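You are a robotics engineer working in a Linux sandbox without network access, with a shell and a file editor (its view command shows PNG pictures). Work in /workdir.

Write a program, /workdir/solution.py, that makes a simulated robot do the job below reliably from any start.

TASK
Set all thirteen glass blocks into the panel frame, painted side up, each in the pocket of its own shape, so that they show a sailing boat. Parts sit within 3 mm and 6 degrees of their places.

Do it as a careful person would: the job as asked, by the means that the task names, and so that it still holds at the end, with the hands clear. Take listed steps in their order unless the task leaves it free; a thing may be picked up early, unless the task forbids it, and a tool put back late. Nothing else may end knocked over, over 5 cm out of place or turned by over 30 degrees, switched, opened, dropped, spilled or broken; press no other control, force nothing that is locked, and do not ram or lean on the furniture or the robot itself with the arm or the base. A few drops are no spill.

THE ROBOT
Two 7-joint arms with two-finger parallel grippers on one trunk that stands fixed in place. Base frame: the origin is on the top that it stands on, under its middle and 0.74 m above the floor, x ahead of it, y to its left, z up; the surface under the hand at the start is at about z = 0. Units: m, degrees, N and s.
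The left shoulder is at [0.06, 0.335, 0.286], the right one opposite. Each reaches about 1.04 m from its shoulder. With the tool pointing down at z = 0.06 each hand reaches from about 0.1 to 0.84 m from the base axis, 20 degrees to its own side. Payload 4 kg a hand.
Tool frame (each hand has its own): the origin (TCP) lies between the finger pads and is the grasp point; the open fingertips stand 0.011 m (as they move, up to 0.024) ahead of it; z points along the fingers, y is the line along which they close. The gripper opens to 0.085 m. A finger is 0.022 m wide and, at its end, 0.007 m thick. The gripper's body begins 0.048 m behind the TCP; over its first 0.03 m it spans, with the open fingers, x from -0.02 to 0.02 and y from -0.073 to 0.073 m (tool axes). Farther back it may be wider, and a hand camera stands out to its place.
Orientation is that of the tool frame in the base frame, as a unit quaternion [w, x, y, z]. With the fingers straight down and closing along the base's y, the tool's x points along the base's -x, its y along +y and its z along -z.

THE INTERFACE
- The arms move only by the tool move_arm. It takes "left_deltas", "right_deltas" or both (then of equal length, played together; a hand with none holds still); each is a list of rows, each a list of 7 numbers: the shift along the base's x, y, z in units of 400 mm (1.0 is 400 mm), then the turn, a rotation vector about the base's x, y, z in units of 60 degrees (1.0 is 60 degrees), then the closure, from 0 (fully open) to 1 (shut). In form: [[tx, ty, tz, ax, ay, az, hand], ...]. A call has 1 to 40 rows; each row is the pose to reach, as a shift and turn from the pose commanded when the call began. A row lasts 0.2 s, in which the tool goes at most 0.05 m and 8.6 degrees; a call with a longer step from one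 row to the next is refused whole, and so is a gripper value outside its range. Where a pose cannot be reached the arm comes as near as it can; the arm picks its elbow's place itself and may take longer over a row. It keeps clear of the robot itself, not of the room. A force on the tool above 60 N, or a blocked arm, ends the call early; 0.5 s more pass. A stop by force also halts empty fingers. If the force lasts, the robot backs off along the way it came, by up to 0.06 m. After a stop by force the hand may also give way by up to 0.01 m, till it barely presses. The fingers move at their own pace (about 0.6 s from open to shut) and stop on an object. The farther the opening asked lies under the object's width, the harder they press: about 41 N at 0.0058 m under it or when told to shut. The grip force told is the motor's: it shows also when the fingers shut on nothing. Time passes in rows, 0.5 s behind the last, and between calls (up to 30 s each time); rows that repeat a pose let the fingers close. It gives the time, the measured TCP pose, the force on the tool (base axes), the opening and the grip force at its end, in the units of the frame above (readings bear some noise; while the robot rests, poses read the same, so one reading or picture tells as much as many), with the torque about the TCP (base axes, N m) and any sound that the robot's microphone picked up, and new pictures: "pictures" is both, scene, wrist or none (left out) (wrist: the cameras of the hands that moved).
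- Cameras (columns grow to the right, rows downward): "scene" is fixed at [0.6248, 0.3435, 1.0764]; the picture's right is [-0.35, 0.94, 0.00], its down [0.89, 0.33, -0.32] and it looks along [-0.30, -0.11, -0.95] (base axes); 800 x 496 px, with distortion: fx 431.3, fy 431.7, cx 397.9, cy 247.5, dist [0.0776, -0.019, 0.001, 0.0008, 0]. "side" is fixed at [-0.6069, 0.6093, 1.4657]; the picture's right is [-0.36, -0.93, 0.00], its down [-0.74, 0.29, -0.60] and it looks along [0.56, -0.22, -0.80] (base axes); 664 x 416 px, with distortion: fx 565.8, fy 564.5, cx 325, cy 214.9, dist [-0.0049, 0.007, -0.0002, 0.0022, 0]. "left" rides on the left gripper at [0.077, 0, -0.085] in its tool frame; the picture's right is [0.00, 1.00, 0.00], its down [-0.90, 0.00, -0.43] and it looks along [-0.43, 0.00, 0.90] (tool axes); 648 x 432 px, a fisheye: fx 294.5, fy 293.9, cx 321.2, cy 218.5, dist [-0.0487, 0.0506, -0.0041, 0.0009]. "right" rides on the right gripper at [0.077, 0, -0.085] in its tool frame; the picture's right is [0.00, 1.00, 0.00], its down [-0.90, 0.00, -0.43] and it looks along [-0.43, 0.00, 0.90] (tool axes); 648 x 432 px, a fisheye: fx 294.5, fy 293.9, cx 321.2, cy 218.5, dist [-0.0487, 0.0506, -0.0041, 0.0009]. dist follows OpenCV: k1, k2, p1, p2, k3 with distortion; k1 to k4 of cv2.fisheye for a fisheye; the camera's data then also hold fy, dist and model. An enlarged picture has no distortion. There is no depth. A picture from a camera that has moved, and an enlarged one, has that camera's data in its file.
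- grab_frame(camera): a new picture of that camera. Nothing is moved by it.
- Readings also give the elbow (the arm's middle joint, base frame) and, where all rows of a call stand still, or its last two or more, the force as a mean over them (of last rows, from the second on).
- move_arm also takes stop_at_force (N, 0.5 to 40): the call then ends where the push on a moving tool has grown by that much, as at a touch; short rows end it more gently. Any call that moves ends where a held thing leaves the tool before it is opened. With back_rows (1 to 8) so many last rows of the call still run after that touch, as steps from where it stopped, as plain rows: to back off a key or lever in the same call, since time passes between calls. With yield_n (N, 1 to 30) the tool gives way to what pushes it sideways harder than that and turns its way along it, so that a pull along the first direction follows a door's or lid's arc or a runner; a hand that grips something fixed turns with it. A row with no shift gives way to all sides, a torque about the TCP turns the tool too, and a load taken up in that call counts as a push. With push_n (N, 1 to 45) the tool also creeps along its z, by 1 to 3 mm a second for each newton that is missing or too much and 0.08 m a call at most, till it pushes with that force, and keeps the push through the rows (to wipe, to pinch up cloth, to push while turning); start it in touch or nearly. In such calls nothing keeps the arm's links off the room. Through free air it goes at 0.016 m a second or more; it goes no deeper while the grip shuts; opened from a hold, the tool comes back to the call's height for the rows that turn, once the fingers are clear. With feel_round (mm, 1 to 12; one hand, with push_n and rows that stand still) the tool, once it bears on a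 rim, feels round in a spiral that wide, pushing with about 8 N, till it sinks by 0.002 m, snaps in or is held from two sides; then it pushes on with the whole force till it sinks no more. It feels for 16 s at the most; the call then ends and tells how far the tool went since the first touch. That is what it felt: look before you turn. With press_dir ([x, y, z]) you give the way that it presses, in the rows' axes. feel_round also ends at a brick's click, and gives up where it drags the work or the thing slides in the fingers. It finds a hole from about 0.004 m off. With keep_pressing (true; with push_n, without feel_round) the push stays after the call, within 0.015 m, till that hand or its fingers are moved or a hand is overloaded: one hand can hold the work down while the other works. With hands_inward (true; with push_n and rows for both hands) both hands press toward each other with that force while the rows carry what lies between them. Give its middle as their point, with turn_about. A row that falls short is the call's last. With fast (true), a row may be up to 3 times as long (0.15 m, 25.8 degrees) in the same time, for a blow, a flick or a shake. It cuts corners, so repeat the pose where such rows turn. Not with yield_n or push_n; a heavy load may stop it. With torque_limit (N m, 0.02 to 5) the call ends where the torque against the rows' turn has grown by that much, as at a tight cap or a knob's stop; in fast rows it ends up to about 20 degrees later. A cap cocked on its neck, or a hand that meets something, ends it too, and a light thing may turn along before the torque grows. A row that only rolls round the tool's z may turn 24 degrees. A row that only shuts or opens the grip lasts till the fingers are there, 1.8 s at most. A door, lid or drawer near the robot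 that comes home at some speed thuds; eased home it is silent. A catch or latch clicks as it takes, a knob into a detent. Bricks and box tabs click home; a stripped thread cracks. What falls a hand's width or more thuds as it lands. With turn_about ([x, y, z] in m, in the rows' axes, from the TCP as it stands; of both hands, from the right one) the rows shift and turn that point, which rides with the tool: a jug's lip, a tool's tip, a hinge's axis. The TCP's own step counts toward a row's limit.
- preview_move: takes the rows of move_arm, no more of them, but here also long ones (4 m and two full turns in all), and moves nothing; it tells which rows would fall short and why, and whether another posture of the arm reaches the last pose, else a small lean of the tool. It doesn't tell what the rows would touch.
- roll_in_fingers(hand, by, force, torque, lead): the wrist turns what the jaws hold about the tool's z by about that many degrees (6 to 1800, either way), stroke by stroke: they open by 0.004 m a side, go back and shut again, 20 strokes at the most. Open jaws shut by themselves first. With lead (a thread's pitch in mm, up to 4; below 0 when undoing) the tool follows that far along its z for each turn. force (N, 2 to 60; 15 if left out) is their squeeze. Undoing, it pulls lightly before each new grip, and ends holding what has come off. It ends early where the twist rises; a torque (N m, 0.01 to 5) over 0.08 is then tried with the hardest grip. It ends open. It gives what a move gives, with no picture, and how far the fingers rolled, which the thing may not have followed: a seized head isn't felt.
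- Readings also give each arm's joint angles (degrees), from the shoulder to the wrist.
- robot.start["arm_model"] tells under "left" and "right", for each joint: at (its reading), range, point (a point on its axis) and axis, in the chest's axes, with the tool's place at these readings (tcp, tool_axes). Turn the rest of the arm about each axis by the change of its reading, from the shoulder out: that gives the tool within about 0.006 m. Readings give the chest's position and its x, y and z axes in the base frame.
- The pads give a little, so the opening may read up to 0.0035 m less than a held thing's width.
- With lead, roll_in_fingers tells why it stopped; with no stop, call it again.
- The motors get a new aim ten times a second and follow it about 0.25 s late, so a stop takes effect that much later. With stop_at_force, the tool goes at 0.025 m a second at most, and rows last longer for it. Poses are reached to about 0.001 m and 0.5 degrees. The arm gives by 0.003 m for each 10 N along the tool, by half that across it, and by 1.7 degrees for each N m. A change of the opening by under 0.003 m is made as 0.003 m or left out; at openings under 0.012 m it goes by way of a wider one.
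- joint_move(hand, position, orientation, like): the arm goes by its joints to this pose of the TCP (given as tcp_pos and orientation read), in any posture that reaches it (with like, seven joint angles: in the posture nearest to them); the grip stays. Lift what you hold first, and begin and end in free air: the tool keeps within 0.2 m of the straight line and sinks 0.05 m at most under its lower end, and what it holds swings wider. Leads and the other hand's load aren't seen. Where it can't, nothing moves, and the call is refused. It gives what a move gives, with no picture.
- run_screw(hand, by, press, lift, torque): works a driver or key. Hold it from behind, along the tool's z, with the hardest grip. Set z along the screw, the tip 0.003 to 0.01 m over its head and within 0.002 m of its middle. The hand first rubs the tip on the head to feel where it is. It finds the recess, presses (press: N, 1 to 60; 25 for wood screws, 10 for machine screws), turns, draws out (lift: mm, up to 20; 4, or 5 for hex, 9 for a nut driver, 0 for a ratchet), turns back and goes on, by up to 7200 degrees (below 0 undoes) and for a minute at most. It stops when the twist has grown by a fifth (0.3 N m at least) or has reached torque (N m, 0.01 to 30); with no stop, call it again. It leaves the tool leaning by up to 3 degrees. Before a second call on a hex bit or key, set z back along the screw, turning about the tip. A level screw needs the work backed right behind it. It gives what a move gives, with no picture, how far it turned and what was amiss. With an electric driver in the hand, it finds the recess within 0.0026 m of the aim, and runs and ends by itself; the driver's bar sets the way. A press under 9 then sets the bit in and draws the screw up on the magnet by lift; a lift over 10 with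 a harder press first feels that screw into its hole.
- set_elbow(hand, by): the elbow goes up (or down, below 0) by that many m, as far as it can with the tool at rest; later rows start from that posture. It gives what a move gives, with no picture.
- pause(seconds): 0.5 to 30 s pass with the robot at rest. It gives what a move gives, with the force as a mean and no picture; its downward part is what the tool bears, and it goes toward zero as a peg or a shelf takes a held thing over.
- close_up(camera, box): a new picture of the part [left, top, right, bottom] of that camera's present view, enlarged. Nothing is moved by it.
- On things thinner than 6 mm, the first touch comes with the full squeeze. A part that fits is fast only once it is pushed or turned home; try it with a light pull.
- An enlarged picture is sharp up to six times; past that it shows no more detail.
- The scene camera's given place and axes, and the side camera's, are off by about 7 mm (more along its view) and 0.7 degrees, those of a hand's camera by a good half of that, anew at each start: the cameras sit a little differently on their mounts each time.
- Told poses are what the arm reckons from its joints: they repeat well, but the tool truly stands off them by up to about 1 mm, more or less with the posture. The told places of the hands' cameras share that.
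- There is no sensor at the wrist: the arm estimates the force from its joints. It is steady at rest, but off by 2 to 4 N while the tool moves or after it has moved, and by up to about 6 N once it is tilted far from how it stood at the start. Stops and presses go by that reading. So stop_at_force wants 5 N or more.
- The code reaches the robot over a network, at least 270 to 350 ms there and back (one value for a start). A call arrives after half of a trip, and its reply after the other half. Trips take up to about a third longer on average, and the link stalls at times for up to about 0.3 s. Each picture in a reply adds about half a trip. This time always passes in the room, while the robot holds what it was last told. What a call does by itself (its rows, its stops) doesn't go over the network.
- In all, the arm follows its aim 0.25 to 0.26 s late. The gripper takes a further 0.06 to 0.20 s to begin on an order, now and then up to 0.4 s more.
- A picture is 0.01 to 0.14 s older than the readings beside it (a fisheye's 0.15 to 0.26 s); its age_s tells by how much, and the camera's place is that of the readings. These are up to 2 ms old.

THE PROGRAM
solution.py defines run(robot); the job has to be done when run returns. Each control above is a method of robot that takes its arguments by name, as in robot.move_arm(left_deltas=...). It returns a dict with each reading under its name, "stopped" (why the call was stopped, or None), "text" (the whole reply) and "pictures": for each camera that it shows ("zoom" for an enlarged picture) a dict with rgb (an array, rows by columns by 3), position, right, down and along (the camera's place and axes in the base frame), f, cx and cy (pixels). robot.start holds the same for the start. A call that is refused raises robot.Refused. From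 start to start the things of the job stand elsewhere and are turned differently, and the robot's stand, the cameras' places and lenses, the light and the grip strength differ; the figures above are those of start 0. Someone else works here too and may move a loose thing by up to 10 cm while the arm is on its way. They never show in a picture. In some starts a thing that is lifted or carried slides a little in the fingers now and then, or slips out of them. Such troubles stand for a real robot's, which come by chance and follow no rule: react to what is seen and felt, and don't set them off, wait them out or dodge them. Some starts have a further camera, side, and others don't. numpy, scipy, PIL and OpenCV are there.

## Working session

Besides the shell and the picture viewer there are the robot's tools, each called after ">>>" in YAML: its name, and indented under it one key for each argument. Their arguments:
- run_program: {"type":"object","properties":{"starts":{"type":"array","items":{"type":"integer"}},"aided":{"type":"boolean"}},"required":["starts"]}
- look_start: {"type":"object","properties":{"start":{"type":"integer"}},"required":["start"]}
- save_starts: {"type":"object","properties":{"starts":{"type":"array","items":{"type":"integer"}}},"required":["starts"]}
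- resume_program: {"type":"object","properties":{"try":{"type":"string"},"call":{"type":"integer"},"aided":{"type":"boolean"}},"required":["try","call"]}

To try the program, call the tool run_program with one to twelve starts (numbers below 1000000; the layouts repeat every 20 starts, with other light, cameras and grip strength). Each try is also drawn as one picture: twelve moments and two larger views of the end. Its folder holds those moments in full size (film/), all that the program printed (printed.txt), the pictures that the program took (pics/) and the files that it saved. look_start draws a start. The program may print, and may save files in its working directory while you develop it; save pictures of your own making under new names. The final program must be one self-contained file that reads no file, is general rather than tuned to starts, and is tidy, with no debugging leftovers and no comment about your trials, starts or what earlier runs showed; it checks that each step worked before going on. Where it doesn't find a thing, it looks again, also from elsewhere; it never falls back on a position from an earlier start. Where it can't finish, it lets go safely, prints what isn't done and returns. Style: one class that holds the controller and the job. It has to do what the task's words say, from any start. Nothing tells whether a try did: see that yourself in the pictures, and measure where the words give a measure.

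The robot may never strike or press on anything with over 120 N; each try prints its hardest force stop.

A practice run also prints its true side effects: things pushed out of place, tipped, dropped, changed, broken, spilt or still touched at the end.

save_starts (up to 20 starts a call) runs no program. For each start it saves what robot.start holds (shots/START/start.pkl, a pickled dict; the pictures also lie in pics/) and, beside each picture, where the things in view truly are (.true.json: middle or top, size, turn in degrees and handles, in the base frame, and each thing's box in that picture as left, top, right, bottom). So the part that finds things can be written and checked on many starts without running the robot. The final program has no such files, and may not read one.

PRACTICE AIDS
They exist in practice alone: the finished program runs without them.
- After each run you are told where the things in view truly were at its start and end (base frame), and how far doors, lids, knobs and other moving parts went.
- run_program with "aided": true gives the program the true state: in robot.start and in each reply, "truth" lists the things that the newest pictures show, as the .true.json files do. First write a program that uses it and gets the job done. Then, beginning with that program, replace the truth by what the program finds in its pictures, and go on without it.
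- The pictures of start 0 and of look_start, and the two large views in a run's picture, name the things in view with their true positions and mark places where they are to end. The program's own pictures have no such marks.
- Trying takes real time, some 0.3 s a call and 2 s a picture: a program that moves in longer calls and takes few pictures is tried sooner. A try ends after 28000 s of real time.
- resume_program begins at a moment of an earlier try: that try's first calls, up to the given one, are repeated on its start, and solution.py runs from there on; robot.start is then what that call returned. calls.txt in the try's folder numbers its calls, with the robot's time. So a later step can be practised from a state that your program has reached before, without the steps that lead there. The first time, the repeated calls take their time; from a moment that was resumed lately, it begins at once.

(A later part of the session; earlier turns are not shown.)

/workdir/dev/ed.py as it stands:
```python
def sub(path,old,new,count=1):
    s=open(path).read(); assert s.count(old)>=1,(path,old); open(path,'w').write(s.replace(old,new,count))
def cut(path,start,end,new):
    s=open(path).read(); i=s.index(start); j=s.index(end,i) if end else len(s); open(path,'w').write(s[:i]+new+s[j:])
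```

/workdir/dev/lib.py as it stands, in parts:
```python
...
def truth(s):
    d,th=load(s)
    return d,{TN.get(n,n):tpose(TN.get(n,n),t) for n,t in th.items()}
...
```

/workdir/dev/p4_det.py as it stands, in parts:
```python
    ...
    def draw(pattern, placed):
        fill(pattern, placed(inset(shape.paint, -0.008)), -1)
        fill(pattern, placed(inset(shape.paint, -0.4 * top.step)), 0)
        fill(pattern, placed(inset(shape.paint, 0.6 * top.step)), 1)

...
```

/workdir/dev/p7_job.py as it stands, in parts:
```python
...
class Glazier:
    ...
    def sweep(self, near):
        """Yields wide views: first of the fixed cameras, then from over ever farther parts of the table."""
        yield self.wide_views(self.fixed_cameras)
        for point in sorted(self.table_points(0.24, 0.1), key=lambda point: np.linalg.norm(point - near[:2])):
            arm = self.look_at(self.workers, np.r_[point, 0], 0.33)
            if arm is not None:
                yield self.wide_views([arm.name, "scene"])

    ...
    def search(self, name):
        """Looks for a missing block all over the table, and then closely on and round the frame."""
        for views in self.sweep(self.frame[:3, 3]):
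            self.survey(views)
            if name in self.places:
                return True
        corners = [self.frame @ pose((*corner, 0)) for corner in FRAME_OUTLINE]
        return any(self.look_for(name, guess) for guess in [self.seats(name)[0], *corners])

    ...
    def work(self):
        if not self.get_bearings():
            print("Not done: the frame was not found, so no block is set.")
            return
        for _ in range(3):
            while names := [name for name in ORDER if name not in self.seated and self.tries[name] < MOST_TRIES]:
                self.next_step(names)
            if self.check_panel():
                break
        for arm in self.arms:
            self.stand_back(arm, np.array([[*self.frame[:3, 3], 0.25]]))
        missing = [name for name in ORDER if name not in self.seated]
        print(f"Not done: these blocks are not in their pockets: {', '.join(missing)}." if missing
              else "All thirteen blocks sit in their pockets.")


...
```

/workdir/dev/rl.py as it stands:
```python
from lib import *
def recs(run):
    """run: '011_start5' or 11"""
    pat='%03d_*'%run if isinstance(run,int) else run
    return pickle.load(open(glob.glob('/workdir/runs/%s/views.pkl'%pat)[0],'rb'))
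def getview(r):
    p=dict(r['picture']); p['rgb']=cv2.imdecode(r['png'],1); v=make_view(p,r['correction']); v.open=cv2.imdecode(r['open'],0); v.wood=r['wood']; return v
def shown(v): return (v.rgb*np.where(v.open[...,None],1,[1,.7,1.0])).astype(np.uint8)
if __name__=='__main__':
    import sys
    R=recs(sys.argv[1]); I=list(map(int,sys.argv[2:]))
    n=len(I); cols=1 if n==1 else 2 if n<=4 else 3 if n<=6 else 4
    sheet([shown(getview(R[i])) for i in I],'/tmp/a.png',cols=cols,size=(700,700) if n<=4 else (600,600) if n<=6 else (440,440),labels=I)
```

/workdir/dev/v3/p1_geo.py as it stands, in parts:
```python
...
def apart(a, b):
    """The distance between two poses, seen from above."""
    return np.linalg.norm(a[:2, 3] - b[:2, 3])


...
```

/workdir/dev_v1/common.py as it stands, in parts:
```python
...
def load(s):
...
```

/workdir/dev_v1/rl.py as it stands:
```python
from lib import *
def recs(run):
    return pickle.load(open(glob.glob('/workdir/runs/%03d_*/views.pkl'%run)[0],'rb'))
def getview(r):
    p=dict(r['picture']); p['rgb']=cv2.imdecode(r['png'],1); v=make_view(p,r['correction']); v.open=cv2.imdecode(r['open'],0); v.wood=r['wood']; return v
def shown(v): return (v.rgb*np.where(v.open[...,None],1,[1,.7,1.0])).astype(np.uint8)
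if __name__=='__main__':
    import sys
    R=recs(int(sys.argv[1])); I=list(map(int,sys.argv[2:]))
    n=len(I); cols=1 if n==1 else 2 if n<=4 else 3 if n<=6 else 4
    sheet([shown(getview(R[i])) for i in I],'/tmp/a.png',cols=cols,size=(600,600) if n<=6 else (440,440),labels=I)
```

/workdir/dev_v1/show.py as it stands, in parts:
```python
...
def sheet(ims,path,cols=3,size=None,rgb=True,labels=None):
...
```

```bash
cd /workdir/dev; cat > t.py <<'EOF'
from rl import *
seen=set()
for f in sorted(glob.glob('/workdir/runs/01[2-8]_*/views.pkl')):
    s=f.split('_start')[1].split('/')[0]
    if s in seen: continue
    seen.add(s); R=pickle.load(open(f,'rb')); t=R[-1]['table']; print(s,np.round(np.r_[t.min(0),t.max(0)],2),len(t),'side' if any(r['cam']=='side' for r in R[:5]) else '',end=' | ')
R=recs('018_start100'); ims=[]
for r in R[:4]:
    v=getview(r); im=shown(v).copy(); draw(im,v,R[-1]['table'],np.eye(4)); ims.append(im)
sheet(ims,'/tmp/a.png',cols=2,size=(720,450))
EOF
python3 t.py
```

```text
21 [-0.1  -0.96  0.69  0.77] 7 side | 26 [-0.1  -1.1   0.69  0.68] 9 side | 27 [-0.1  -0.97  0.69  0.78] 8 side | 28 [-0.1  -1.1   0.69  0.57] 8 side | 29 [-0.33 -0.75  0.95  1.05] 11 side | 30 [-0.44 -0.66  1.16  1.01] 10 side | 32 [-0.5  -0.66  1.07  1.02] 12 side | 33 [-0.34 -0.61  0.93  0.87] 11 side | 34 [-0.38 -0.58  1.22  1.05] 10 side | 35 [-0.45 -0.82  1.22  1.02] 10 side | 36 [-0.1  -1.1   0.69  0.68] 9 side | 37 [-0.12 -1.1   0.69  0.68] 8 side | 38 [-0.1  -1.1   0.7   0.88] 7 side | 39 [-0.5  -1.02  0.96  0.98] 12 side | 40 [-0.46 -0.71  1.14  0.95] 11 side | 42 [-0.1  -1.1   0.69  0.68] 9 side | 48 [-0.1  -1.1   0.69  0.57] 5 side | 49 [-0.18 -0.48  0.95  1.05] 11 side | 41 [-0.1  -1.02  0.69  0.78] 10  | 43 [-0.1  -0.99  0.69  0.77] 7  | 44 [-0.09 -1.    0.69  0.77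] 7  | 45 [-0.1  -1.1   0.69  0.67] 7  | 46 [-0.1  -1.1   0.69  0.68] 7  | 47 [-0.1  -0.99  0.69  0.78] 8 side | 50 [-0.44 -0.8   0.99  1.02] 13 side | 51 [-0.1  -0.97  0.69  0.67] 7 side | 100 [-0.5  -0.58  1.02  0.95] 12 side | 101 [-0.1  -1.05  0.69  0.77] 8 side | 102 [-0.1  -1.1   0.69  0.68] 7 side | 103 [-0.1  -1.    0.69  0.77] 6 side | 104 [-0.1  -0.95  0.69  0.78] 7 side | 105 [-0.1  -1.1   0.69  0.67] 7 side | 106 [-0.1  -1.1   0.69  0.68] 11 side | 107 [-0.1  -0.78  0.69  0.78] 6 side | 108 [-0.1  -1.1   0.69  0.57] 7 side | 109 [-0.37 -0.73  0.85  1.05] 12 side | 
```

View /tmp/a.png

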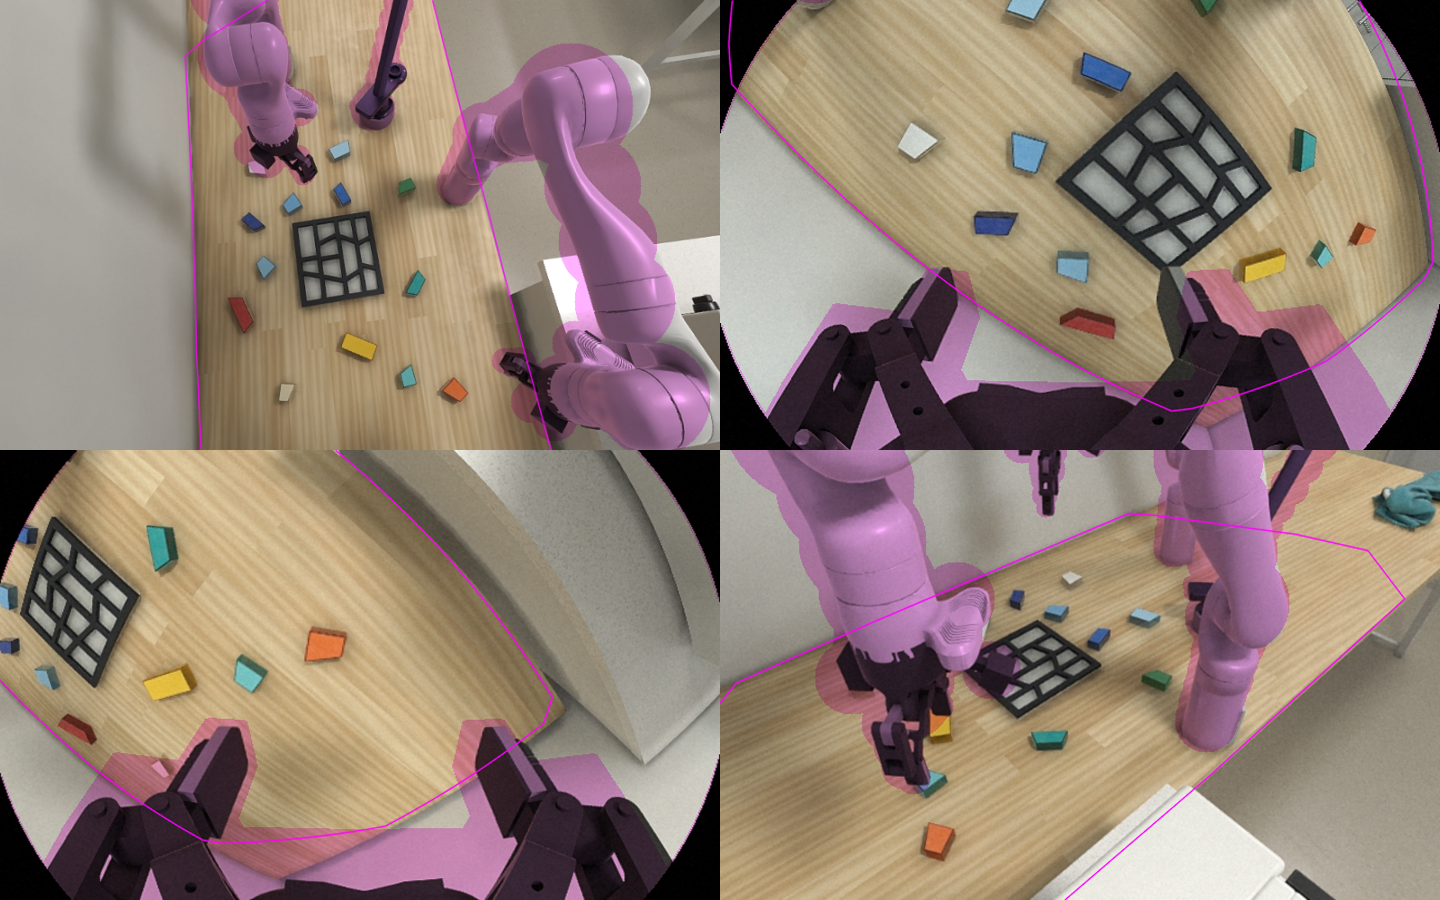

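```bash
cd /workdir/dev; python3 - <<'EOF'
from ed import *
sub('p7_job.py','''        """Looks for a missing block all over the table, and then closely on and round the frame."""
        for views in self.sweep(self.frame[:3, 3]):''','''        """Looks for a missing block on the table round the frame, and then closely on the frame and beside it."""
        for views in itertools.islice(self.sweep(self.frame[:3, 3]), 12):''')
sub('p7_job.py','print("Not done: the frame was not found, so no block is set.")','print("Not done: the frame could not be found and measured, so no block is set.")')
from lib import *
m=[]
for s in range(20):
    d,T=truth(s); m.append(max(apart(T[n],T['frame']) for n in T if n!='frame'))
print(np.round(m,2))
EOF
python3 build.py
```

```text
[0.43 0.42 0.39 0.35 0.46 0.46 0.43 0.35 0.37 0.36 0.34 0.44 0.43 0.39 0.39 0.44 0.37 0.34 0.41 0.38]
1865 lines
```

>>> run_program:
  starts: [100,110,111,112,113,114,115,116,117,118,119]

```text
start 100: the program ran to its end; ended at 518 s after 249 calls; force stops 0; side effects: none; picture: runs/019_start100/film.png
truly, at the start (base frame, m): panel frame middle [0.417, 0.171, 0.008], turned -134.0 degrees; blue glass block middle [0.477, -0.067, 0.011], turned 86.0 degrees; teal glass block middle [0.352, 0.38, 0.011], turned 7.0 degrees; blue glass block middle [0.268, 0.073, 0.011], turned 65.0 degrees; teal glass block middle [0.546, 0.482, 0.011], turned -129.0 degrees; red glass block middle [0.67, 0.065, 0.011], turned -114.0 degrees; green glass block middle [0.146, 0.202, 0.011], turned 149.0 degrees; blue glass block middle [0.553, 0.035, 0.011], turned -4.0 degrees; white glass block middle [0.35, -0.163, 0.011], turned -129.0 degrees; orange glass block middle [0.508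, 0.59, 0.011], turned -12.0 degrees; blue glass block middle [0.373, -0.021, 0.011], turned 70.0 degrees; blue glass block middle [0.161, -0.008, 0.011], turned 154.0 degrees; cream glass block middle [0.743, 0.275, 0.011], turned -58.0 degrees; yellow glass block middle [0.562, 0.35, 0.011], turned 105.0 degrees
truly, at the end (base frame, m): panel frame middle [0.417, 0.171, 0.008], turned -134.0 degrees; blue glass block middle [0.409, 0.275, 0.018], turned -134.0 degrees; teal glass block middle [0.363, 0.227, 0.018], turned -134.0 degrees; blue glass block middle [0.314, 0.177, 0.018], turned -134.0 degrees; teal glass block middle [0.446, 0.249, 0.018], turned -134.0 degrees; red glass block middle [0.395, 0.197, 0.018], turned -134.0 degrees; green glass block middle [0.343, 0.144, 0.018], turned -134.0 degrees; blue glass block middle [0.483, 0.213, 0.018], turned -134.0 degrees; white glass block middle [0.45, 0.18, 0.018], turned -134.0 degrees; orange glass block middle [0.407, 0.136, 0.018], turned -134.0 degrees; blue glass block middle [0.378, 0.105, 0.018], turned -133.0 degrees; blue glass block middle [0.516, 0.168, 0.018], turned -134.0 degrees; cream glass block middle [0.48, 0.132, 0.018], turned -134.0 degrees; yellow glass block middle [0.43, 0.079, 0.018], turned 46.0 degrees
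All thirteen blocks sit in their pockets.
calls 249 views 65 robot time 518 real 820 cpu 15

start 110: the program ran to its end; ended at 454 s after 223 calls; force stops 0; side effects: none; picture: runs/019_start110/film.png
truly, at the start (base frame, m): panel frame middle [0.426, 0.277, 0.008], turned -129.0 degrees; blue glass block middle [0.414, -0.015, 0.011], turned -113.0 degrees; teal glass block middle [0.402, 0.48, 0.011], turned 44.0 degrees; blue glass block middle [0.315, 0.111, 0.011], turned -120.0 degrees; teal glass block middle [0.648, 0.213, 0.011], turned 4.0 degrees; red glass block middle [0.506, 0.066, 0.011], turned -150.0 degrees; green glass block middle [0.186, 0.04, 0.011], turned -39.0 degrees; blue glass block middle [0.252, 0.35, 0.011], turned 47.0 degrees; white glass block middle [0.267, -0.002, 0.011], turned -98.0 degrees; orange glass block middle [0.521, 0.601, 0.011], turned -147.0 degrees; blue glass block middle [0.115, 0.237, 0.011], turned -61.0 degrees; blue glass block middle [0.248, 0.2, 0.011], turned -136.0 degrees; cream glass block middle [0.495, 0.468, 0.011], turned -113.0 degrees; yellow glass block middle [0.741, 0.296, 0.011], turned -147.0 degrees
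truly, at the end (base frame, m): panel frame middle [0.426, 0.277, 0.008], turned -129.0 degrees; blue glass block middle [0.409, 0.379, 0.018], turned -128.0 degrees; teal glass block middle [0.367, 0.328, 0.018], turned -129.0 degrees; blue glass block middle [0.323, 0.273, 0.018], turned -129.0 degrees; teal glass block middle [0.447, 0.357, 0.018], turned -128.0 degrees; red glass block middle [0.401, 0.3, 0.018], turned -129.0 degrees; green glass block middle [0.355, 0.241, 0.018], turned -129.0 degrees; blue glass block middle [0.487, 0.324, 0.018], turned -129.0 degrees; white glass block middle [0.459, 0.288, 0.018], turned -129.0 degrees; orange glass block middle [0.421, 0.24, 0.018], turned -129.0 degrees; blue glass block middle [0.394, 0.206, 0.018], turned -129.0 degrees; blue glass block middle [0.525, 0.283, 0.018], turned -129.0 degrees; cream glass block middle [0.493, 0.243, 0.018], turned -130.0 degrees; yellow glass block middle [0.447, 0.186, 0.018], turned -129.0 degrees
All thirteen blocks sit in their pockets.
calls 223 views 54 robot time 454 real 717 cpu 11

start 111: the program ran to its end; ended at 529 s after 248 calls; force stops 0; side effects: none; picture: runs/019_start111/film.png
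truly, at the start (base frame, m): panel frame middle [0.31, -0.03, 0.008], turned -90.0 degrees; blue glass block middle [0.522, -0.365, 0.011], turned 146.0 degrees; teal glass block middle [0.453, 0.231, 0.011], turned 134.0 degrees; blue glass block middle [0.343, -0.22, 0.011], turned -56.0 degrees; teal glass block middle [0.575, 0.102, 0.011], turned -121.0 degrees; red glass block middle [0.316, 0.412, 0.011], turned 141.0 degrees; green glass block middle [0.132, -0.068, 0.011], turned 41.0 degrees; blue glass block middle [0.048, 0.236, 0.011], turned -106.0 degrees; white glass block middle [0.421, -0.216, 0.011], turned 67.0 degrees; orange glass block middle [0.129, 0.06, 0.011], turned -18.0 degrees; blue glass block middle [0.027, -0.244, 0.011], turned 3.0 degrees; blue glass block middle [0.522, 0.003, 0.011], turned -45.0 degrees; cream glass block middle [0.244, 0.243, 0.011], turned -10.0 degrees; yellow glass block middle [0.297, 0.152, 0.011], turned 42.0 degrees
truly, at the end (base frame, m): panel frame middle [0.31, -0.03, 0.008], turned -90.0 degrees; blue glass block middle [0.232, 0.039, 0.018], turned -90.0 degrees; teal glass block middle [0.232, -0.028, 0.018], turned -90.0 degrees; blue glass block middle [0.232, -0.097, 0.018], turned -90.0 degrees; teal glass block middle [0.275, 0.046, 0.018], turned -90.0 degrees; red glass block middle [0.276, -0.028, 0.018], turned -90.0 degrees; green glass block middle [0.275, -0.101, 0.018], turned -90.0 degrees; blue glass block middle [0.329, 0.046, 0.018], turned -90.0 degrees; white glass block middle [0.328, -0.001, 0.018], turned -90.0 degrees; orange glass block middle [0.328, -0.061, 0.018], turned -90.0 degrees; blue glass block middle [0.328, -0.105, 0.018], turned -90.0 degrees; blue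 glass block middle [0.383, 0.037, 0.018], turned -90.0 degrees; cream glass block middle [0.383, -0.014, 0.018], turned -90.0 degrees; yellow glass block middle [0.383, -0.088, 0.018], turned 90.0 degrees
All thirteen blocks sit in their pockets.
calls 248 views 60 robot time 529 real 772 cpu 18

start 112: the program ran to its end; ended at 529 s after 246 calls; force stops 0; side effects: none; picture: runs/019_start112/film.png
truly, at the start (base frame, m): panel frame middle [0.382, 0.287, 0.008], turned -138.0 degrees; blue glass block middle [0.363, -0.121, 0.011], turned -109.0 degrees; teal glass block middle [0.471, 0.445, 0.011], turned 132.0 degrees; blue glass block middle [0.105, 0.228, 0.011], turned -135.0 degrees; teal glass block middle [0.652, 0.472, 0.011], turned -39.0 degrees; red glass block middle [0.681, 0.254, 0.011], turned 63.0 degrees; green glass block middle [0.195, 0.036, 0.011], turned -67.0 degrees; blue glass block middle [0.592, 0.187, 0.011], turned 164.0 degrees; white glass block middle [0.465, 0.045, 0.011], turned -102.0 degrees; orange glass block middle [0.49, 0.534, 0.011], turned 44.0 degrees; blue glass block middle [0.495, 0.129, 0.011], turned 144.0 degrees; blue glass block middle [0.216, 0.133, 0.011], turned -85.0 degrees; cream glass block middle [0.573, 0.379, 0.011], turned 106.0 degrees; yellow glass block middle [0.731, 0.542, 0.011], turned 4.0 degrees
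truly, at the end (base frame, m): panel frame middle [0.382, 0.287, 0.008], turned -138.0 degrees; blue glass block middle [0.381, 0.391, 0.018], turned -138.0 degrees; teal glass block middle [0.332, 0.347, 0.018], turned -138.0 degrees; blue glass block middle [0.28, 0.301, 0.018], turned -138.0 degrees; teal glass block middle [0.415, 0.364, 0.018], turned -138.0 degrees; red glass block middle [0.361, 0.313, 0.018], turned -138.0 degrees; green glass block middle [0.305, 0.265, 0.018], turned -138.0 degrees; blue glass block middle [0.449, 0.324, 0.018], turned -138.0 degrees; white glass block middle [0.416, 0.293, 0.018], turned -138.0 degrees; orange glass block middle [0.37, 0.253, 0.018], turned -138.0 degrees; blue glass block middle [0.337, 0.223, 0.018], turned -138.0 degrees; blue glass block middle [0.48, 0.277, 0.018], turned -138.0 degrees; cream glass block middle [0.442, 0.244, 0.018], turned -138.0 degrees; yellow glass block middle [0.388, 0.195, 0.018], turned 42.0 degrees
All thirteen blocks sit in their pockets.
calls 246 views 59 robot time 528 real 803 cpu 19

start 113: the program ran to its end; ended at 461 s after 233 calls; force stops 0; side effects: none; picture: runs/019_start113/film.png
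truly, at the start (base frame, m): panel frame middle [0.35, 0.096, 0.008], turned -136.0 degrees; blue glass block middle [0.085, -0.083, 0.011], turned -49.0 degrees; teal glass block middle [0.158, 0.17, 0.011], turned 106.0 degrees; blue glass block middle [0.137, 0.058, 0.011], turned -176.0 degrees; teal glass block middle [0.688, 0.053, 0.011], turned 180.0 degrees; red glass block middle [0.705, 0.255, 0.011], turned 147.0 degrees; green glass block middle [0.288, -0.265, 0.011], turned 165.0 degrees; blue glass block middle [0.491, 0.374, 0.011], turned -56.0 degrees; white glass block middle [0.312, -0.125, 0.011], turned -157.0 degrees; orange glass block middle [0.545, 0.054, 0.011], turned 151.0 degrees; blue glass block middle [0.203, -0.058, 0.011], turned -39.0 degrees; blue glass block middle [0.369, -0.21, 0.011], turned 48.0 degrees; cream glass block middle [0.541, 0.213, 0.011], turned -71.0 degrees; yellow glass block middle [0.363, 0.432, 0.011], turned -115.0 degrees
truly, at the end (base frame, m): panel frame middle [0.35, 0.096, 0.008], turned -136.0 degrees; blue glass block middle [0.345, 0.2, 0.018], turned -136.0 degrees; teal glass block middle [0.298, 0.154, 0.018], turned -136.0 degrees; blue glass block middle [0.247, 0.106, 0.018], turned -137.0 degrees; teal glass block middle [0.381, 0.173, 0.018], turned -136.0 degrees; red glass block middle [0.328, 0.123, 0.018], turned -136.0 degrees; green glass block middle [0.275, 0.072, 0.018], turned -136.0 degrees; blue glass block middle [0.416, 0.134, 0.018], turned -136.0 degrees; white glass block middle [0.383, 0.103, 0.018], turned -136.0 degrees; orange glass block middle [0.339, 0.061, 0.018], turned -136.0 degrees; blue glass block middle [0.307, 0.031, 0.018], turned -136.0 degrees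; blue glass block middle [0.448, 0.089, 0.018], turned -136.0 degrees; cream glass block middle [0.412, 0.054, 0.018], turned -137.0 degrees; yellow glass block middle [0.359, 0.004, 0.018], turned -136.0 degrees
All thirteen blocks sit in their pockets.
calls 233 views 58 robot time 461 real 721 cpu 11

start 114: the program ran to its end; ended at 524 s after 240 calls; force stops 0; side effects: none; picture: runs/019_start114/film.png
truly, at the start (base frame, m): panel frame middle [0.432, 0.446, 0.008], turned 55.0 degrees; blue glass block middle [0.573, 0.118, 0.011], turned 116.0 degrees; teal glass block middle [0.731, 0.374, 0.011], turned 99.0 degrees; blue glass block middle [0.377, 0.068, 0.011], turned 133.0 degrees; teal glass block middle [0.583, 0.285, 0.011], turned -83.0 degrees; red glass block middle [0.512, 0.22, 0.011], turned 93.0 degrees; green glass block middle [0.424, 0.136, 0.011], turned -41.0 degrees; blue glass block middle [0.602, 0.527, 0.011], turned -26.0 degrees; white glass block middle [0.513, 0.076, 0.011], turned 109.0 degrees; orange glass block middle [0.676, 0.663, 0.011], turned -93.0 degrees; blue glass block middle [0.328, 0.184, 0.011], turned 59.0 degrees; blue glass block middle [0.212, 0.396, 0.011], turned -173.0 degrees; cream glass block middle [0.762, 0.278, 0.011], turned -81.0 degrees; yellow glass block middle [0.816, 0.534, 0.011], turned -154.0 degrees
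truly, at the end (base frame, m): panel frame middle [0.432, 0.446, 0.008], turned 55.0 degrees; blue glass block middle [0.457, 0.345, 0.018], turned 55.0 degrees; teal glass block middle [0.495, 0.399, 0.018], turned 56.0 degrees; blue glass block middle [0.535, 0.457, 0.018], turned 55.0 degrees; teal glass block middle [0.418, 0.364, 0.018], turned 55.0 degrees; red glass block middle [0.459, 0.425, 0.018], turned 55.0 degrees; green glass block middle [0.501, 0.486, 0.018], turned 55.0 degrees; blue glass block middle [0.375, 0.394, 0.018], turned 55.0 degrees; white glass block middle [0.401, 0.432, 0.018], turned 55.0 degrees; orange glass block middle [0.435, 0.482, 0.018], turned 56.0 degrees; blue glass block middle [0.461, 0.518, 0.018], turned 55.0 degrees; blue glass block middle [0.334, 0.434, 0.018], turned 55.0 degrees; cream glass block middle [0.364, 0.475, 0.018], turned 55.0 degrees; yellow glass block middle [0.405, 0.535, 0.018], turned -125.0 degrees
All thirteen blocks sit in their pockets.
calls 240 views 58 robot time 524 real 766 cpu 24

start 115: the program ran to its end; ended at 464 s after 229 calls; force stops 0; side effects: none; picture: runs/019_start115/film.png
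truly, at the start (base frame, m): panel frame middle [0.413, 0.328, 0.008], turned -48.0 degrees; blue glass block middle [0.57, 0.173, 0.011], turned 28.0 degrees; teal glass block middle [0.543, 0.535, 0.011], turned 170.0 degrees; blue glass block middle [0.251, 0.194, 0.011], turned -42.0 degrees; teal glass block middle [0.598, 0.363, 0.011], turned -1.0 degrees; red glass block middle [0.784, 0.197, 0.011], turned -42.0 degrees; green glass block middle [0.425, 0.036, 0.011], turned 81.0 degrees; blue glass block middle [0.655, 0.591, 0.011], turned -145.0 degrees; white glass block middle [0.347, 0.092, 0.011], turned -75.0 degrees; orange glass block middle [0.841, 0.413, 0.011], turned -132.0 degrees; blue glass block middle [0.629, 0.284, 0.011], turned -110.0 degrees; blue glass block middle [0.476, 0.138, 0.011], turned -152.0 degrees; cream glass block middle [0.708, 0.257, 0.011], turned 64.0 degrees; yellow glass block middle [0.692, 0.492, 0.011], turned 56.0 degrees
truly, at the end (base frame, m): panel frame middle [0.413, 0.328, 0.008], turned -48.0 degrees; blue glass block middle [0.31, 0.326, 0.018], turned -48.0 degrees; teal glass block middle [0.354, 0.277, 0.018], turned -48.0 degrees; blue glass block middle [0.401, 0.225, 0.018], turned -48.0 degrees; teal glass block middle [0.338, 0.361, 0.018], turned -48.0 degrees; red glass block middle [0.387, 0.307, 0.018], turned -48.0 degrees; green glass block middle [0.437, 0.252, 0.018], turned -48.0 degrees; blue glass block middle [0.376, 0.396, 0.018], turned -48.0 degrees; white glass block middle [0.407, 0.362, 0.018], turned -48.0 degrees; orange glass block middle [0.448, 0.317, 0.018], turned -47.0 degrees; blue glass block middle [0.477, 0.284, 0.018], turned -47.0 degrees; blue glass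 block middle [0.423, 0.426, 0.018], turned -48.0 degrees; cream glass block middle [0.457, 0.389, 0.018], turned -48.0 degrees; yellow glass block middle [0.506, 0.335, 0.018], turned 132.0 degrees
The right sky block slipped out of the fingers.
All thirteen blocks sit in their pockets.
calls 228 views 58 robot time 464 real 705 cpu 16

start 116: the program ran to its end; ended at 540 s after 251 calls; force stops 0; side effects: none; picture: runs/019_start116/film.png
truly, at the start (base frame, m): panel frame middle [0.33, -0.061, 0.008], turned -87.0 degrees; blue glass block middle [0.534, -0.128, 0.011], turned 137.0 degrees; teal glass block middle [0.101, 0.158, 0.011], turned -86.0 degrees; blue glass block middle [0.107, -0.216, 0.011], turned -161.0 degrees; teal glass block middle [0.483, 0.12, 0.011], turned -79.0 degrees; red glass block middle [0.289, 0.239, 0.011], turned 126.0 degrees; green glass block middle [0.159, -0.141, 0.011], turned -68.0 degrees; blue glass block middle [0.221, 0.12, 0.011], turned -56.0 degrees; white glass block middle [0.233, -0.248, 0.011], turned 73.0 degrees; orange glass block middle [0.117, -0.007, 0.011], turned -21.0 degrees; blue glass block middle [0.601, -0.285, 0.011], turned -39.0 degrees; blue glass block middle [0.339, -0.234, 0.011], turned 160.0 degrees; cream glass block middle [0.412, 0.299, 0.011], turned -42.0 degrees; yellow glass block middle [0.569, 0.042, 0.011], turned -173.0 degrees
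truly, at the end (base frame, m): panel frame middle [0.33, -0.061, 0.008], turned -87.0 degrees; blue glass block middle [0.249, 0.004, 0.018], turned -87.0 degrees; teal glass block middle [0.252, -0.062, 0.018], turned -87.0 degrees; blue glass block middle [0.255, -0.132, 0.018], turned -87.0 degrees; teal glass block middle [0.292, 0.013, 0.018], turned -87.0 degrees; red glass block middle [0.295, -0.06, 0.018], turned -87.0 degrees; green glass block middle [0.299, -0.134, 0.018], turned -87.0 degrees; blue glass block middle [0.345, 0.015, 0.018], turned -87.0 degrees; white glass block middle [0.346, -0.031, 0.018], turned -87.0 degrees; orange glass block middle [0.349, -0.093, 0.018], turned -87.0 degrees; blue glass block middle [0.352, -0.136, 0.018], turned -87.0 degrees; blue glass block middle [0.4, 0.008, 0.018], turned -87.0 degrees; cream glass block middle [0.402, -0.042, 0.018], turned -87.0 degrees; yellow glass block middle [0.406, -0.115, 0.018], turned -87.0 degrees
All thirteen blocks sit in their pockets.
calls 251 views 62 robot time 540 real 788 cpu 28

start 117: the program ran to its end; ended at 537 s after 252 calls; force stops 0; side effects: none; picture: runs/019_start117/film.png
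truly, at the start (base frame, m): panel frame middle [0.31, -0.03, 0.008], turned -90.0 degrees; blue glass block middle [0.466, 0.029, 0.011], turned 156.0 degrees; teal glass block middle [0.071, 0.172, 0.011], turned -33.0 degrees; blue glass block middle [0.416, -0.29, 0.011], turned -111.0 degrees; teal glass block middle [0.607, 0.121, 0.011], turned -171.0 degrees; red glass block middle [0.361, 0.248, 0.011], turned -156.0 degrees; green glass block middle [0.105, -0.074, 0.011], turned -133.0 degrees; blue glass block middle [0.15, 0.07, 0.011], turned 147.0 degrees; white glass block middle [0.534, -0.177, 0.011], turned -25.0 degrees; orange glass block middle [0.246, 0.216, 0.011], turned -28.0 degrees; blue glass block middle [0.247, -0.22, 0.011], turned 5.0 degrees; blue glass block middle [0.504, -0.303, 0.011], turned -126.0 degrees; cream glass block middle [0.51, 0.223, 0.011], turned -30.0 degrees; yellow glass block middle [0.339, 0.168, 0.011], turned -177.0 degrees
truly, at the end (base frame, m): panel frame middle [0.31, -0.03, 0.008], turned -90.0 degrees; blue glass block middle [0.232, 0.039, 0.018], turned -90.0 degrees; teal glass block middle [0.232, -0.027, 0.018], turned -90.0 degrees; blue glass block middle [0.232, -0.098, 0.018], turned -90.0 degrees; teal glass block middle [0.276, 0.045, 0.018], turned -90.0 degrees; red glass block middle [0.276, -0.027, 0.018], turned -90.0 degrees; green glass block middle [0.276, -0.102, 0.018], turned -91.0 degrees; blue glass block middle [0.328, 0.046, 0.018], turned -90.0 degrees; white glass block middle [0.328, -0.001, 0.018], turned -90.0 degrees; orange glass block middle [0.328, -0.062, 0.018], turned -90.0 degrees; blue glass block middle [0.328, -0.105, 0.018], turned -90.0 degrees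; blue glass block middle [0.383, 0.036, 0.018], turned -90.0 degrees; cream glass block middle [0.384, -0.015, 0.018], turned -90.0 degrees; yellow glass block middle [0.383, -0.087, 0.018], turned -90.0 degrees
All thirteen blocks sit in their pockets.
calls 252 views 60 robot time 537 real 763 cpu 10

start 118: the program ran to its end; ended at 525 s after 240 calls; force stops 0; side effects: none; picture: runs/019_start118/film.png
truly, at the start (base frame, m): panel frame middle [0.31, 0.14, 0.008], turned 99.0 degrees; blue glass block middle [0.512, 0.095, 0.011], turned -64.0 degrees; teal glass block middle [0.217, 0.333, 0.011], turned -45.0 degrees; blue glass block middle [0.264, -0.141, 0.011], turned 50.0 degrees; teal glass block middle [0.477, 0.479, 0.011], turned -144.0 degrees; red glass block middle [0.525, 0.345, 0.011], turned 45.0 degrees; green glass block middle [0.195, -0.129, 0.011], turned -76.0 degrees; blue glass block middle [0.099, 0.487, 0.011], turned 41.0 degrees; white glass block middle [0.337, -0.112, 0.011], turned 86.0 degrees; orange glass block middle [0.43, 0.39, 0.011], turned 16.0 degrees; blue glass block middle [0.123, 0.022, 0.011], turned 116.0 degrees; blue glass block middle [0.442, -0.097, 0.011], turned 65.0 degrees; cream glass block middle [0.55, 0.207, 0.011], turned -171.0 degrees; yellow glass block middle [0.329, 0.506, 0.011], turned 16.0 degrees
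truly, at the end (base frame, m): panel frame middle [0.31, 0.14, 0.008], turned 99.0 degrees; blue glass block middle [0.398, 0.083, 0.018], turned 99.0 degrees; teal glass block middle [0.388, 0.149, 0.018], turned 99.0 degrees; blue glass block middle [0.377, 0.219, 0.018], turned 99.0 degrees; teal glass block middle [0.355, 0.07, 0.018], turned 99.0 degrees; red glass block middle [0.345, 0.142, 0.018], turned 99.0 degrees; green glass block middle [0.333, 0.215, 0.018], turned 99.0 degrees; blue glass block middle [0.304, 0.063, 0.018], turned 99.0 degrees; white glass block middle [0.297, 0.108, 0.018], turned 99.0 degrees; orange glass block middle [0.288, 0.168, 0.018], turned 99.0 degrees; blue glass block middle [0.281, 0.211, 0.018], turned 100.0 degrees; blue glass block middle [0.249, 0.063, 0.018], turned 99.0 degrees; cream glass block middle [0.24, 0.113, 0.018], turned 99.0 degrees; yellow glass block middle [0.229, 0.184, 0.018], turned -81.0 degrees
All thirteen blocks sit in their pockets.
calls 240 views 56 robot time 525 real 761 cpu 14

start 119: the program ran to its end; ended at 546 s after 260 calls; force stops 0; side effects: none; picture: runs/019_start119/film.png
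truly, at the start (base frame, m): panel frame middle [0.433, 0.205, 0.008], turned -134.0 degrees; blue glass block middle [0.486, -0.005, 0.011], turned -30.0 degrees; teal glass block middle [0.32, 0.336, 0.011], turned -176.0 degrees; blue glass block middle [0.128, 0.148, 0.011], turned -59.0 degrees; teal glass block middle [0.72, 0.306, 0.011], turned -150.0 degrees; red glass block middle [0.81, 0.258, 0.011], turned 69.0 degrees; green glass block middle [0.387, -0.147, 0.011], turned -135.0 degrees; blue glass block middle [0.653, 0.496, 0.011], turned -47.0 degrees; white glass block middle [0.269, -0.064, 0.011], turned 144.0 degrees; orange glass block middle [0.356, 0.54, 0.011], turned -115.0 degrees; blue glass block middle [0.408, 0.417, 0.011], turned 170.0 degrees; blue glass block middle [0.334, 0.002, 0.011], turned 42.0 degrees; cream glass block middle [0.617, 0.174, 0.011], turned -23.0 degrees; yellow glass block middle [0.578, 0.403, 0.011], turned 116.0 degrees
truly, at the end (base frame, m): panel frame middle [0.433, 0.205, 0.008], turned -134.0 degrees; blue glass block middle [0.425, 0.308, 0.018], turned -134.0 degrees; teal glass block middle [0.38, 0.261, 0.018], turned -134.0 degrees; blue glass block middle [0.33, 0.212, 0.018], turned -134.0 degrees; teal glass block middle [0.462, 0.283, 0.018], turned -134.0 degrees; red glass block middle [0.411, 0.231, 0.018], turned -134.0 degrees; green glass block middle [0.359, 0.178, 0.018], turned -134.0 degrees; blue glass block middle [0.499, 0.246, 0.018], turned -134.0 degrees; white glass block middle [0.467, 0.214, 0.018], turned -134.0 degrees; orange glass block middle [0.424, 0.17, 0.018], turned -134.0 degrees; blue glass block middle [0.393, 0.139, 0.018], turned -134.0 degrees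; blue glass block middle [0.532, 0.201, 0.018], turned -134.0 degrees; cream glass block middle [0.496, 0.165, 0.018], turned -134.0 degrees; yellow glass block middle [0.445, 0.112, 0.018], turned 46.0 degrees
All thirteen blocks sit in their pockets.
calls 259 views 64 robot time 546 real 778 cpu 13
```

```bash
cd /workdir/dev; mkdir -p v4; cp p*.py v4/; cat anom.py | head -30; for r in $(ls ../runs | grep -E "^01[89]_" | grep -v 018_start100); do echo "== $r $(grep -c 'view .* zoom' ../runs/$r/trace.txt) cal: $(grep solve_mount ../runs/$r/trace.txt | sed -E 's/.*, ([0-9.]+)\].*/\1/' | tr '\n' ' ')"; python3 story.py $r | grep -v -E "^[0-9]+ T [a-z ]+\[[-0-9,]+\] g[0-9]+ c[0-9.]+  flat SEATED $" | grep -v -E "^ *(check_panel)? *$" | cut -c1-200; done
```

```text
import sys,glob,re,numpy as np
for pat in sys.argv[1:]:
  for f in sorted(glob.glob('/workdir/runs/%s*/trace.txt'%pat)):
    print('=====',f.split('/')[-2]); cur=''; offs=[]; F=[]; ctx=''; slides=[]; fin=False; sup=[]
    for l in open(f):
        l=l.rstrip(); t=l[11:].strip(); head=l[:10]
        m=re.match(r'transfer (.*) plan\((.*?) gcost',t)
        if m: cur=m.group(1)+' '+m.group(2).replace('kind=','').replace('.0','')
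        if t.startswith('check_panel'): fin=True; cur='final'
        for k in ('take','lower','set_down','let_go','insert'):
            if t.startswith(k+' '): ctx=k
        m=re.search(r'SEATED \(array\(\[(.*?)\]\), array\(\[(.*?)\]',t)
        if m: offs.append([float(x) for x in (m.group(1)+','+m.group(2)).split(',')])
        m=re.search(r'F \[(.*?)\]',t)
        if m: F.append((round(float(np.linalg.norm([float(x) for x in m.group(1).split(',')])),1),head.split()[0],ctx))
        m=re.search(r'fit_held .* -> <\S+ \S+ (\S+) y\S+ t(\S+)>',t)
        if m: slides.append('%.0f/%.0f'%(66-float(m.group(1)),float(m.group(2))))
        m=re.search(r'= fit_frame .* s=(\S+) n=(\d+)',t)
        if m and cur and int(m.group(2)): sup.append((float(m.group(1)),int(m.group(2))))
        m=re.search(r' dx (\d+)',t)
        bad=('feel_round' in t or 'STOP' in t or 'REFUSED' in t or 'fall short' in t or 'Traceback' in t or re.search(r'= (fit_held|take|lower|insert|is_free|in_reach|travel|stand_back|inspect|look_for|find_frame|search).*-> (None|False)',t)
             or t.startswith(('look_for','search ','find_frame','set_down')) and cur and not (cur=='final' and t.startswith('look_for')) or 'fits_anyhow' in t or (m and float(m.group(1))>20))
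        if bad: print(head,'[%s]'%cur,re.sub(r' q \[.*?\]','',t)[:190])
    o=np.abs(np.array(offs or [[0]*6])); print('  seated max',o.max(0).round(1).tolist(),'F',sorted(F)[-3:],'\n  held',' '.join(slides),'\n  frame min',sorted(sup)[:3],min(sup or [(0,0)],key=lambda x:x[1]))
== 018_start101 57 cal: 0.9131 1.1570 
18 T navy r[0,0,0,0] g052 c0.14  flat !take look(navy) tumbled@14 z24/t1 
187 T aqua l[0,180,40,0] g028 c5.04 RELAY t0.0 flat flat 
== 018_start102 57 cal: 0.7172 0.8156 
30 T teal r[5,0,-20,0] g018 c9.82 RELAY t0.0 flat STOP( stopped in row 4 (right han) flat 
202 T red r[0,0,0,0] g045 c0.70  flat SLIP look(red) flat 
 check_panel look(navy) SEATED 
== 018_start103 52 cal: 2.6026 0.9888 
31 T teal r[3,0,30,0] g033 c7.38 RELAY t0.0 flat flat 
== 018_start104 52 cal: 0.4195 0.8049 
89 T orange l[0,0,0,0] g043 c0.25  flat !take flat 
== 018_start105 52 cal: 0.6668 0.6496 
17 T navy r[0,180,0,0] g044 c7.37 RELAY t0.0 flat flat 
== 018_start106 56 cal: 0.9190 0.8488 
46 T blue l[4,0,30,0] g024 c7.54 RELAY t0.0 flat flat 
73 T left sky r[2,180,10,-10] g029 c7.65 RELAY t0.0 flat flat 
89 T left sky r[0,0,-8,0] g020 c1.74  flat STOP( stopped in row 3 (right han) !take flat 
== 018_start107 54 cal: 2.8484 1.1080 
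 check_panel look(navy) SEATED look(yellow) SEATED 
== 018_start108 55 cal: 0.9151 0.8469 
34 T teal r[0,180,16,0] g035 c1.10  flat SLIP look(teal) flat 
173 T yellow r[0,180,0,0] g042 c0.51  flat SLIP !lower !insert look(yellow) tumbled@44 SEATED 
== 018_start109 60 cal: 0.4108 1.1987 
48 T blue r[0,0,16,0] g023 c1.61  flat SLIP look(blue) flat 
118 T orange l[0,180,0,0] g026 c0.65  flat !take flat 
227 T green r[0,180,0,0] g048 c0.57  flat SLIP look(green) flat 
 check_panel look(blue) SEATED 
== 019_start100 61 cal: 0.8965 0.8141 
17 T navy l[0,0,0,0] g037 c0.50  flat !take look(navy) flat 
34 T navy l[0,180,0,0] g039 c0.57  flat !fit_held@15 !fit_held@16 !fit_held@17 SEATED 
114 T orange l[0,0,0,0] g048 c0.39  flat STOP( stopped in row 3 (left hand) FEEL SEATED 
 check_panel look(navy) SEATED look(green) SEATED 
== 019_start110 50 cal: 0.7928 0.8227 
== 019_start111 56 cal: 0.3941 1.0841 
61 T left sky r[0,180,-20,0] g018 c5.42 RELAY t0.0 flat flat 
119 T right sky l[5,180,-30,0] g029 c9.84 RELAY t0.0 flat flat 
 check_panel look(pale blue) SEATED 
== 019_start112 55 cal: 0.6980 1.7242 
47 T blue r[2,180,30,0] g030 c5.69 RELAY t0.0 flat 
99 T orange l[0,180,0,0] g029 c0.67  flat !take flat 
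 check_panel look(navy) SEATED 
== 019_start113 54 cal: 1.7303 0.3853 
33 T teal r[0,180,0,0] g040 c0.47  flat !take flat 
 check_panel look(blue) SEATED 
== 019_start114 54 cal: 1.3846 1.1220 
120 T pale blue r[0,0,0,-10] g040 c5.07 RELAY t0.0 flat flat 
 check_panel look(navy) SEATED 
== 019_start115 54 cal: 0.5303 2.5293 
16 T navy r[0,180,0,0] g021 c1.16  flat STOP( stopped in row 3 (right han) STOP( stopped in row 2 (right han) SEATED 
107 T right sky l[0,0,0,0] g050 c0.21  flat SLIP look(right sky) flat 
146 T cream l[0,180,0,0] g053 c0.59  flat z29/t0 !relay_plan 
160 T yellow l[0,180,0,0] g053 c0.49  flat SEATED !relay_plan 
174 T aqua l[0,0,16,0] g030 c1.76  flat SEATED !relay_plan 
203 T cream l[0,0,0,0] g054 c1.02  SEATED 
== 019_start116 58 cal: 0.9643 1.0956 
113 T right sky r[0,0,-8,0] g026 c1.21  flat look(right sky) tumbled@33 z33/t13 
134 T right sky l[0,180,0,0] g057 c0.24  z33/t13 SEATED 
 check_panel look(pale blue) SEATED 
== 019_start117 56 cal: 1.7134 1.3547 
18 T navy r[0,0,0,0] g052 c0.36  flat !take flat 
 check_panel look(navy) SEATED look(blue) SEATED 
== 019_start118 52 cal: 0.7228 0.8910 
62 T left sky l[0,0,40,0] g037 c4.75 RELAY t0.0 flat flat 
== 019_start119 60 cal: 0.9522 1.5026 
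32 T teal r[0,0,8,0] g043 c0.66  flat !take look(teal) flat 
69 T blue r[0,180,0,0] g043 c0.44  flat 
200 T red l[0,180,0,10] g042 c4.18 RELAY t0.0 flat STOP( stopped in row 4 (left hand) flat 
 check_panel look(navy) SEATED 
```

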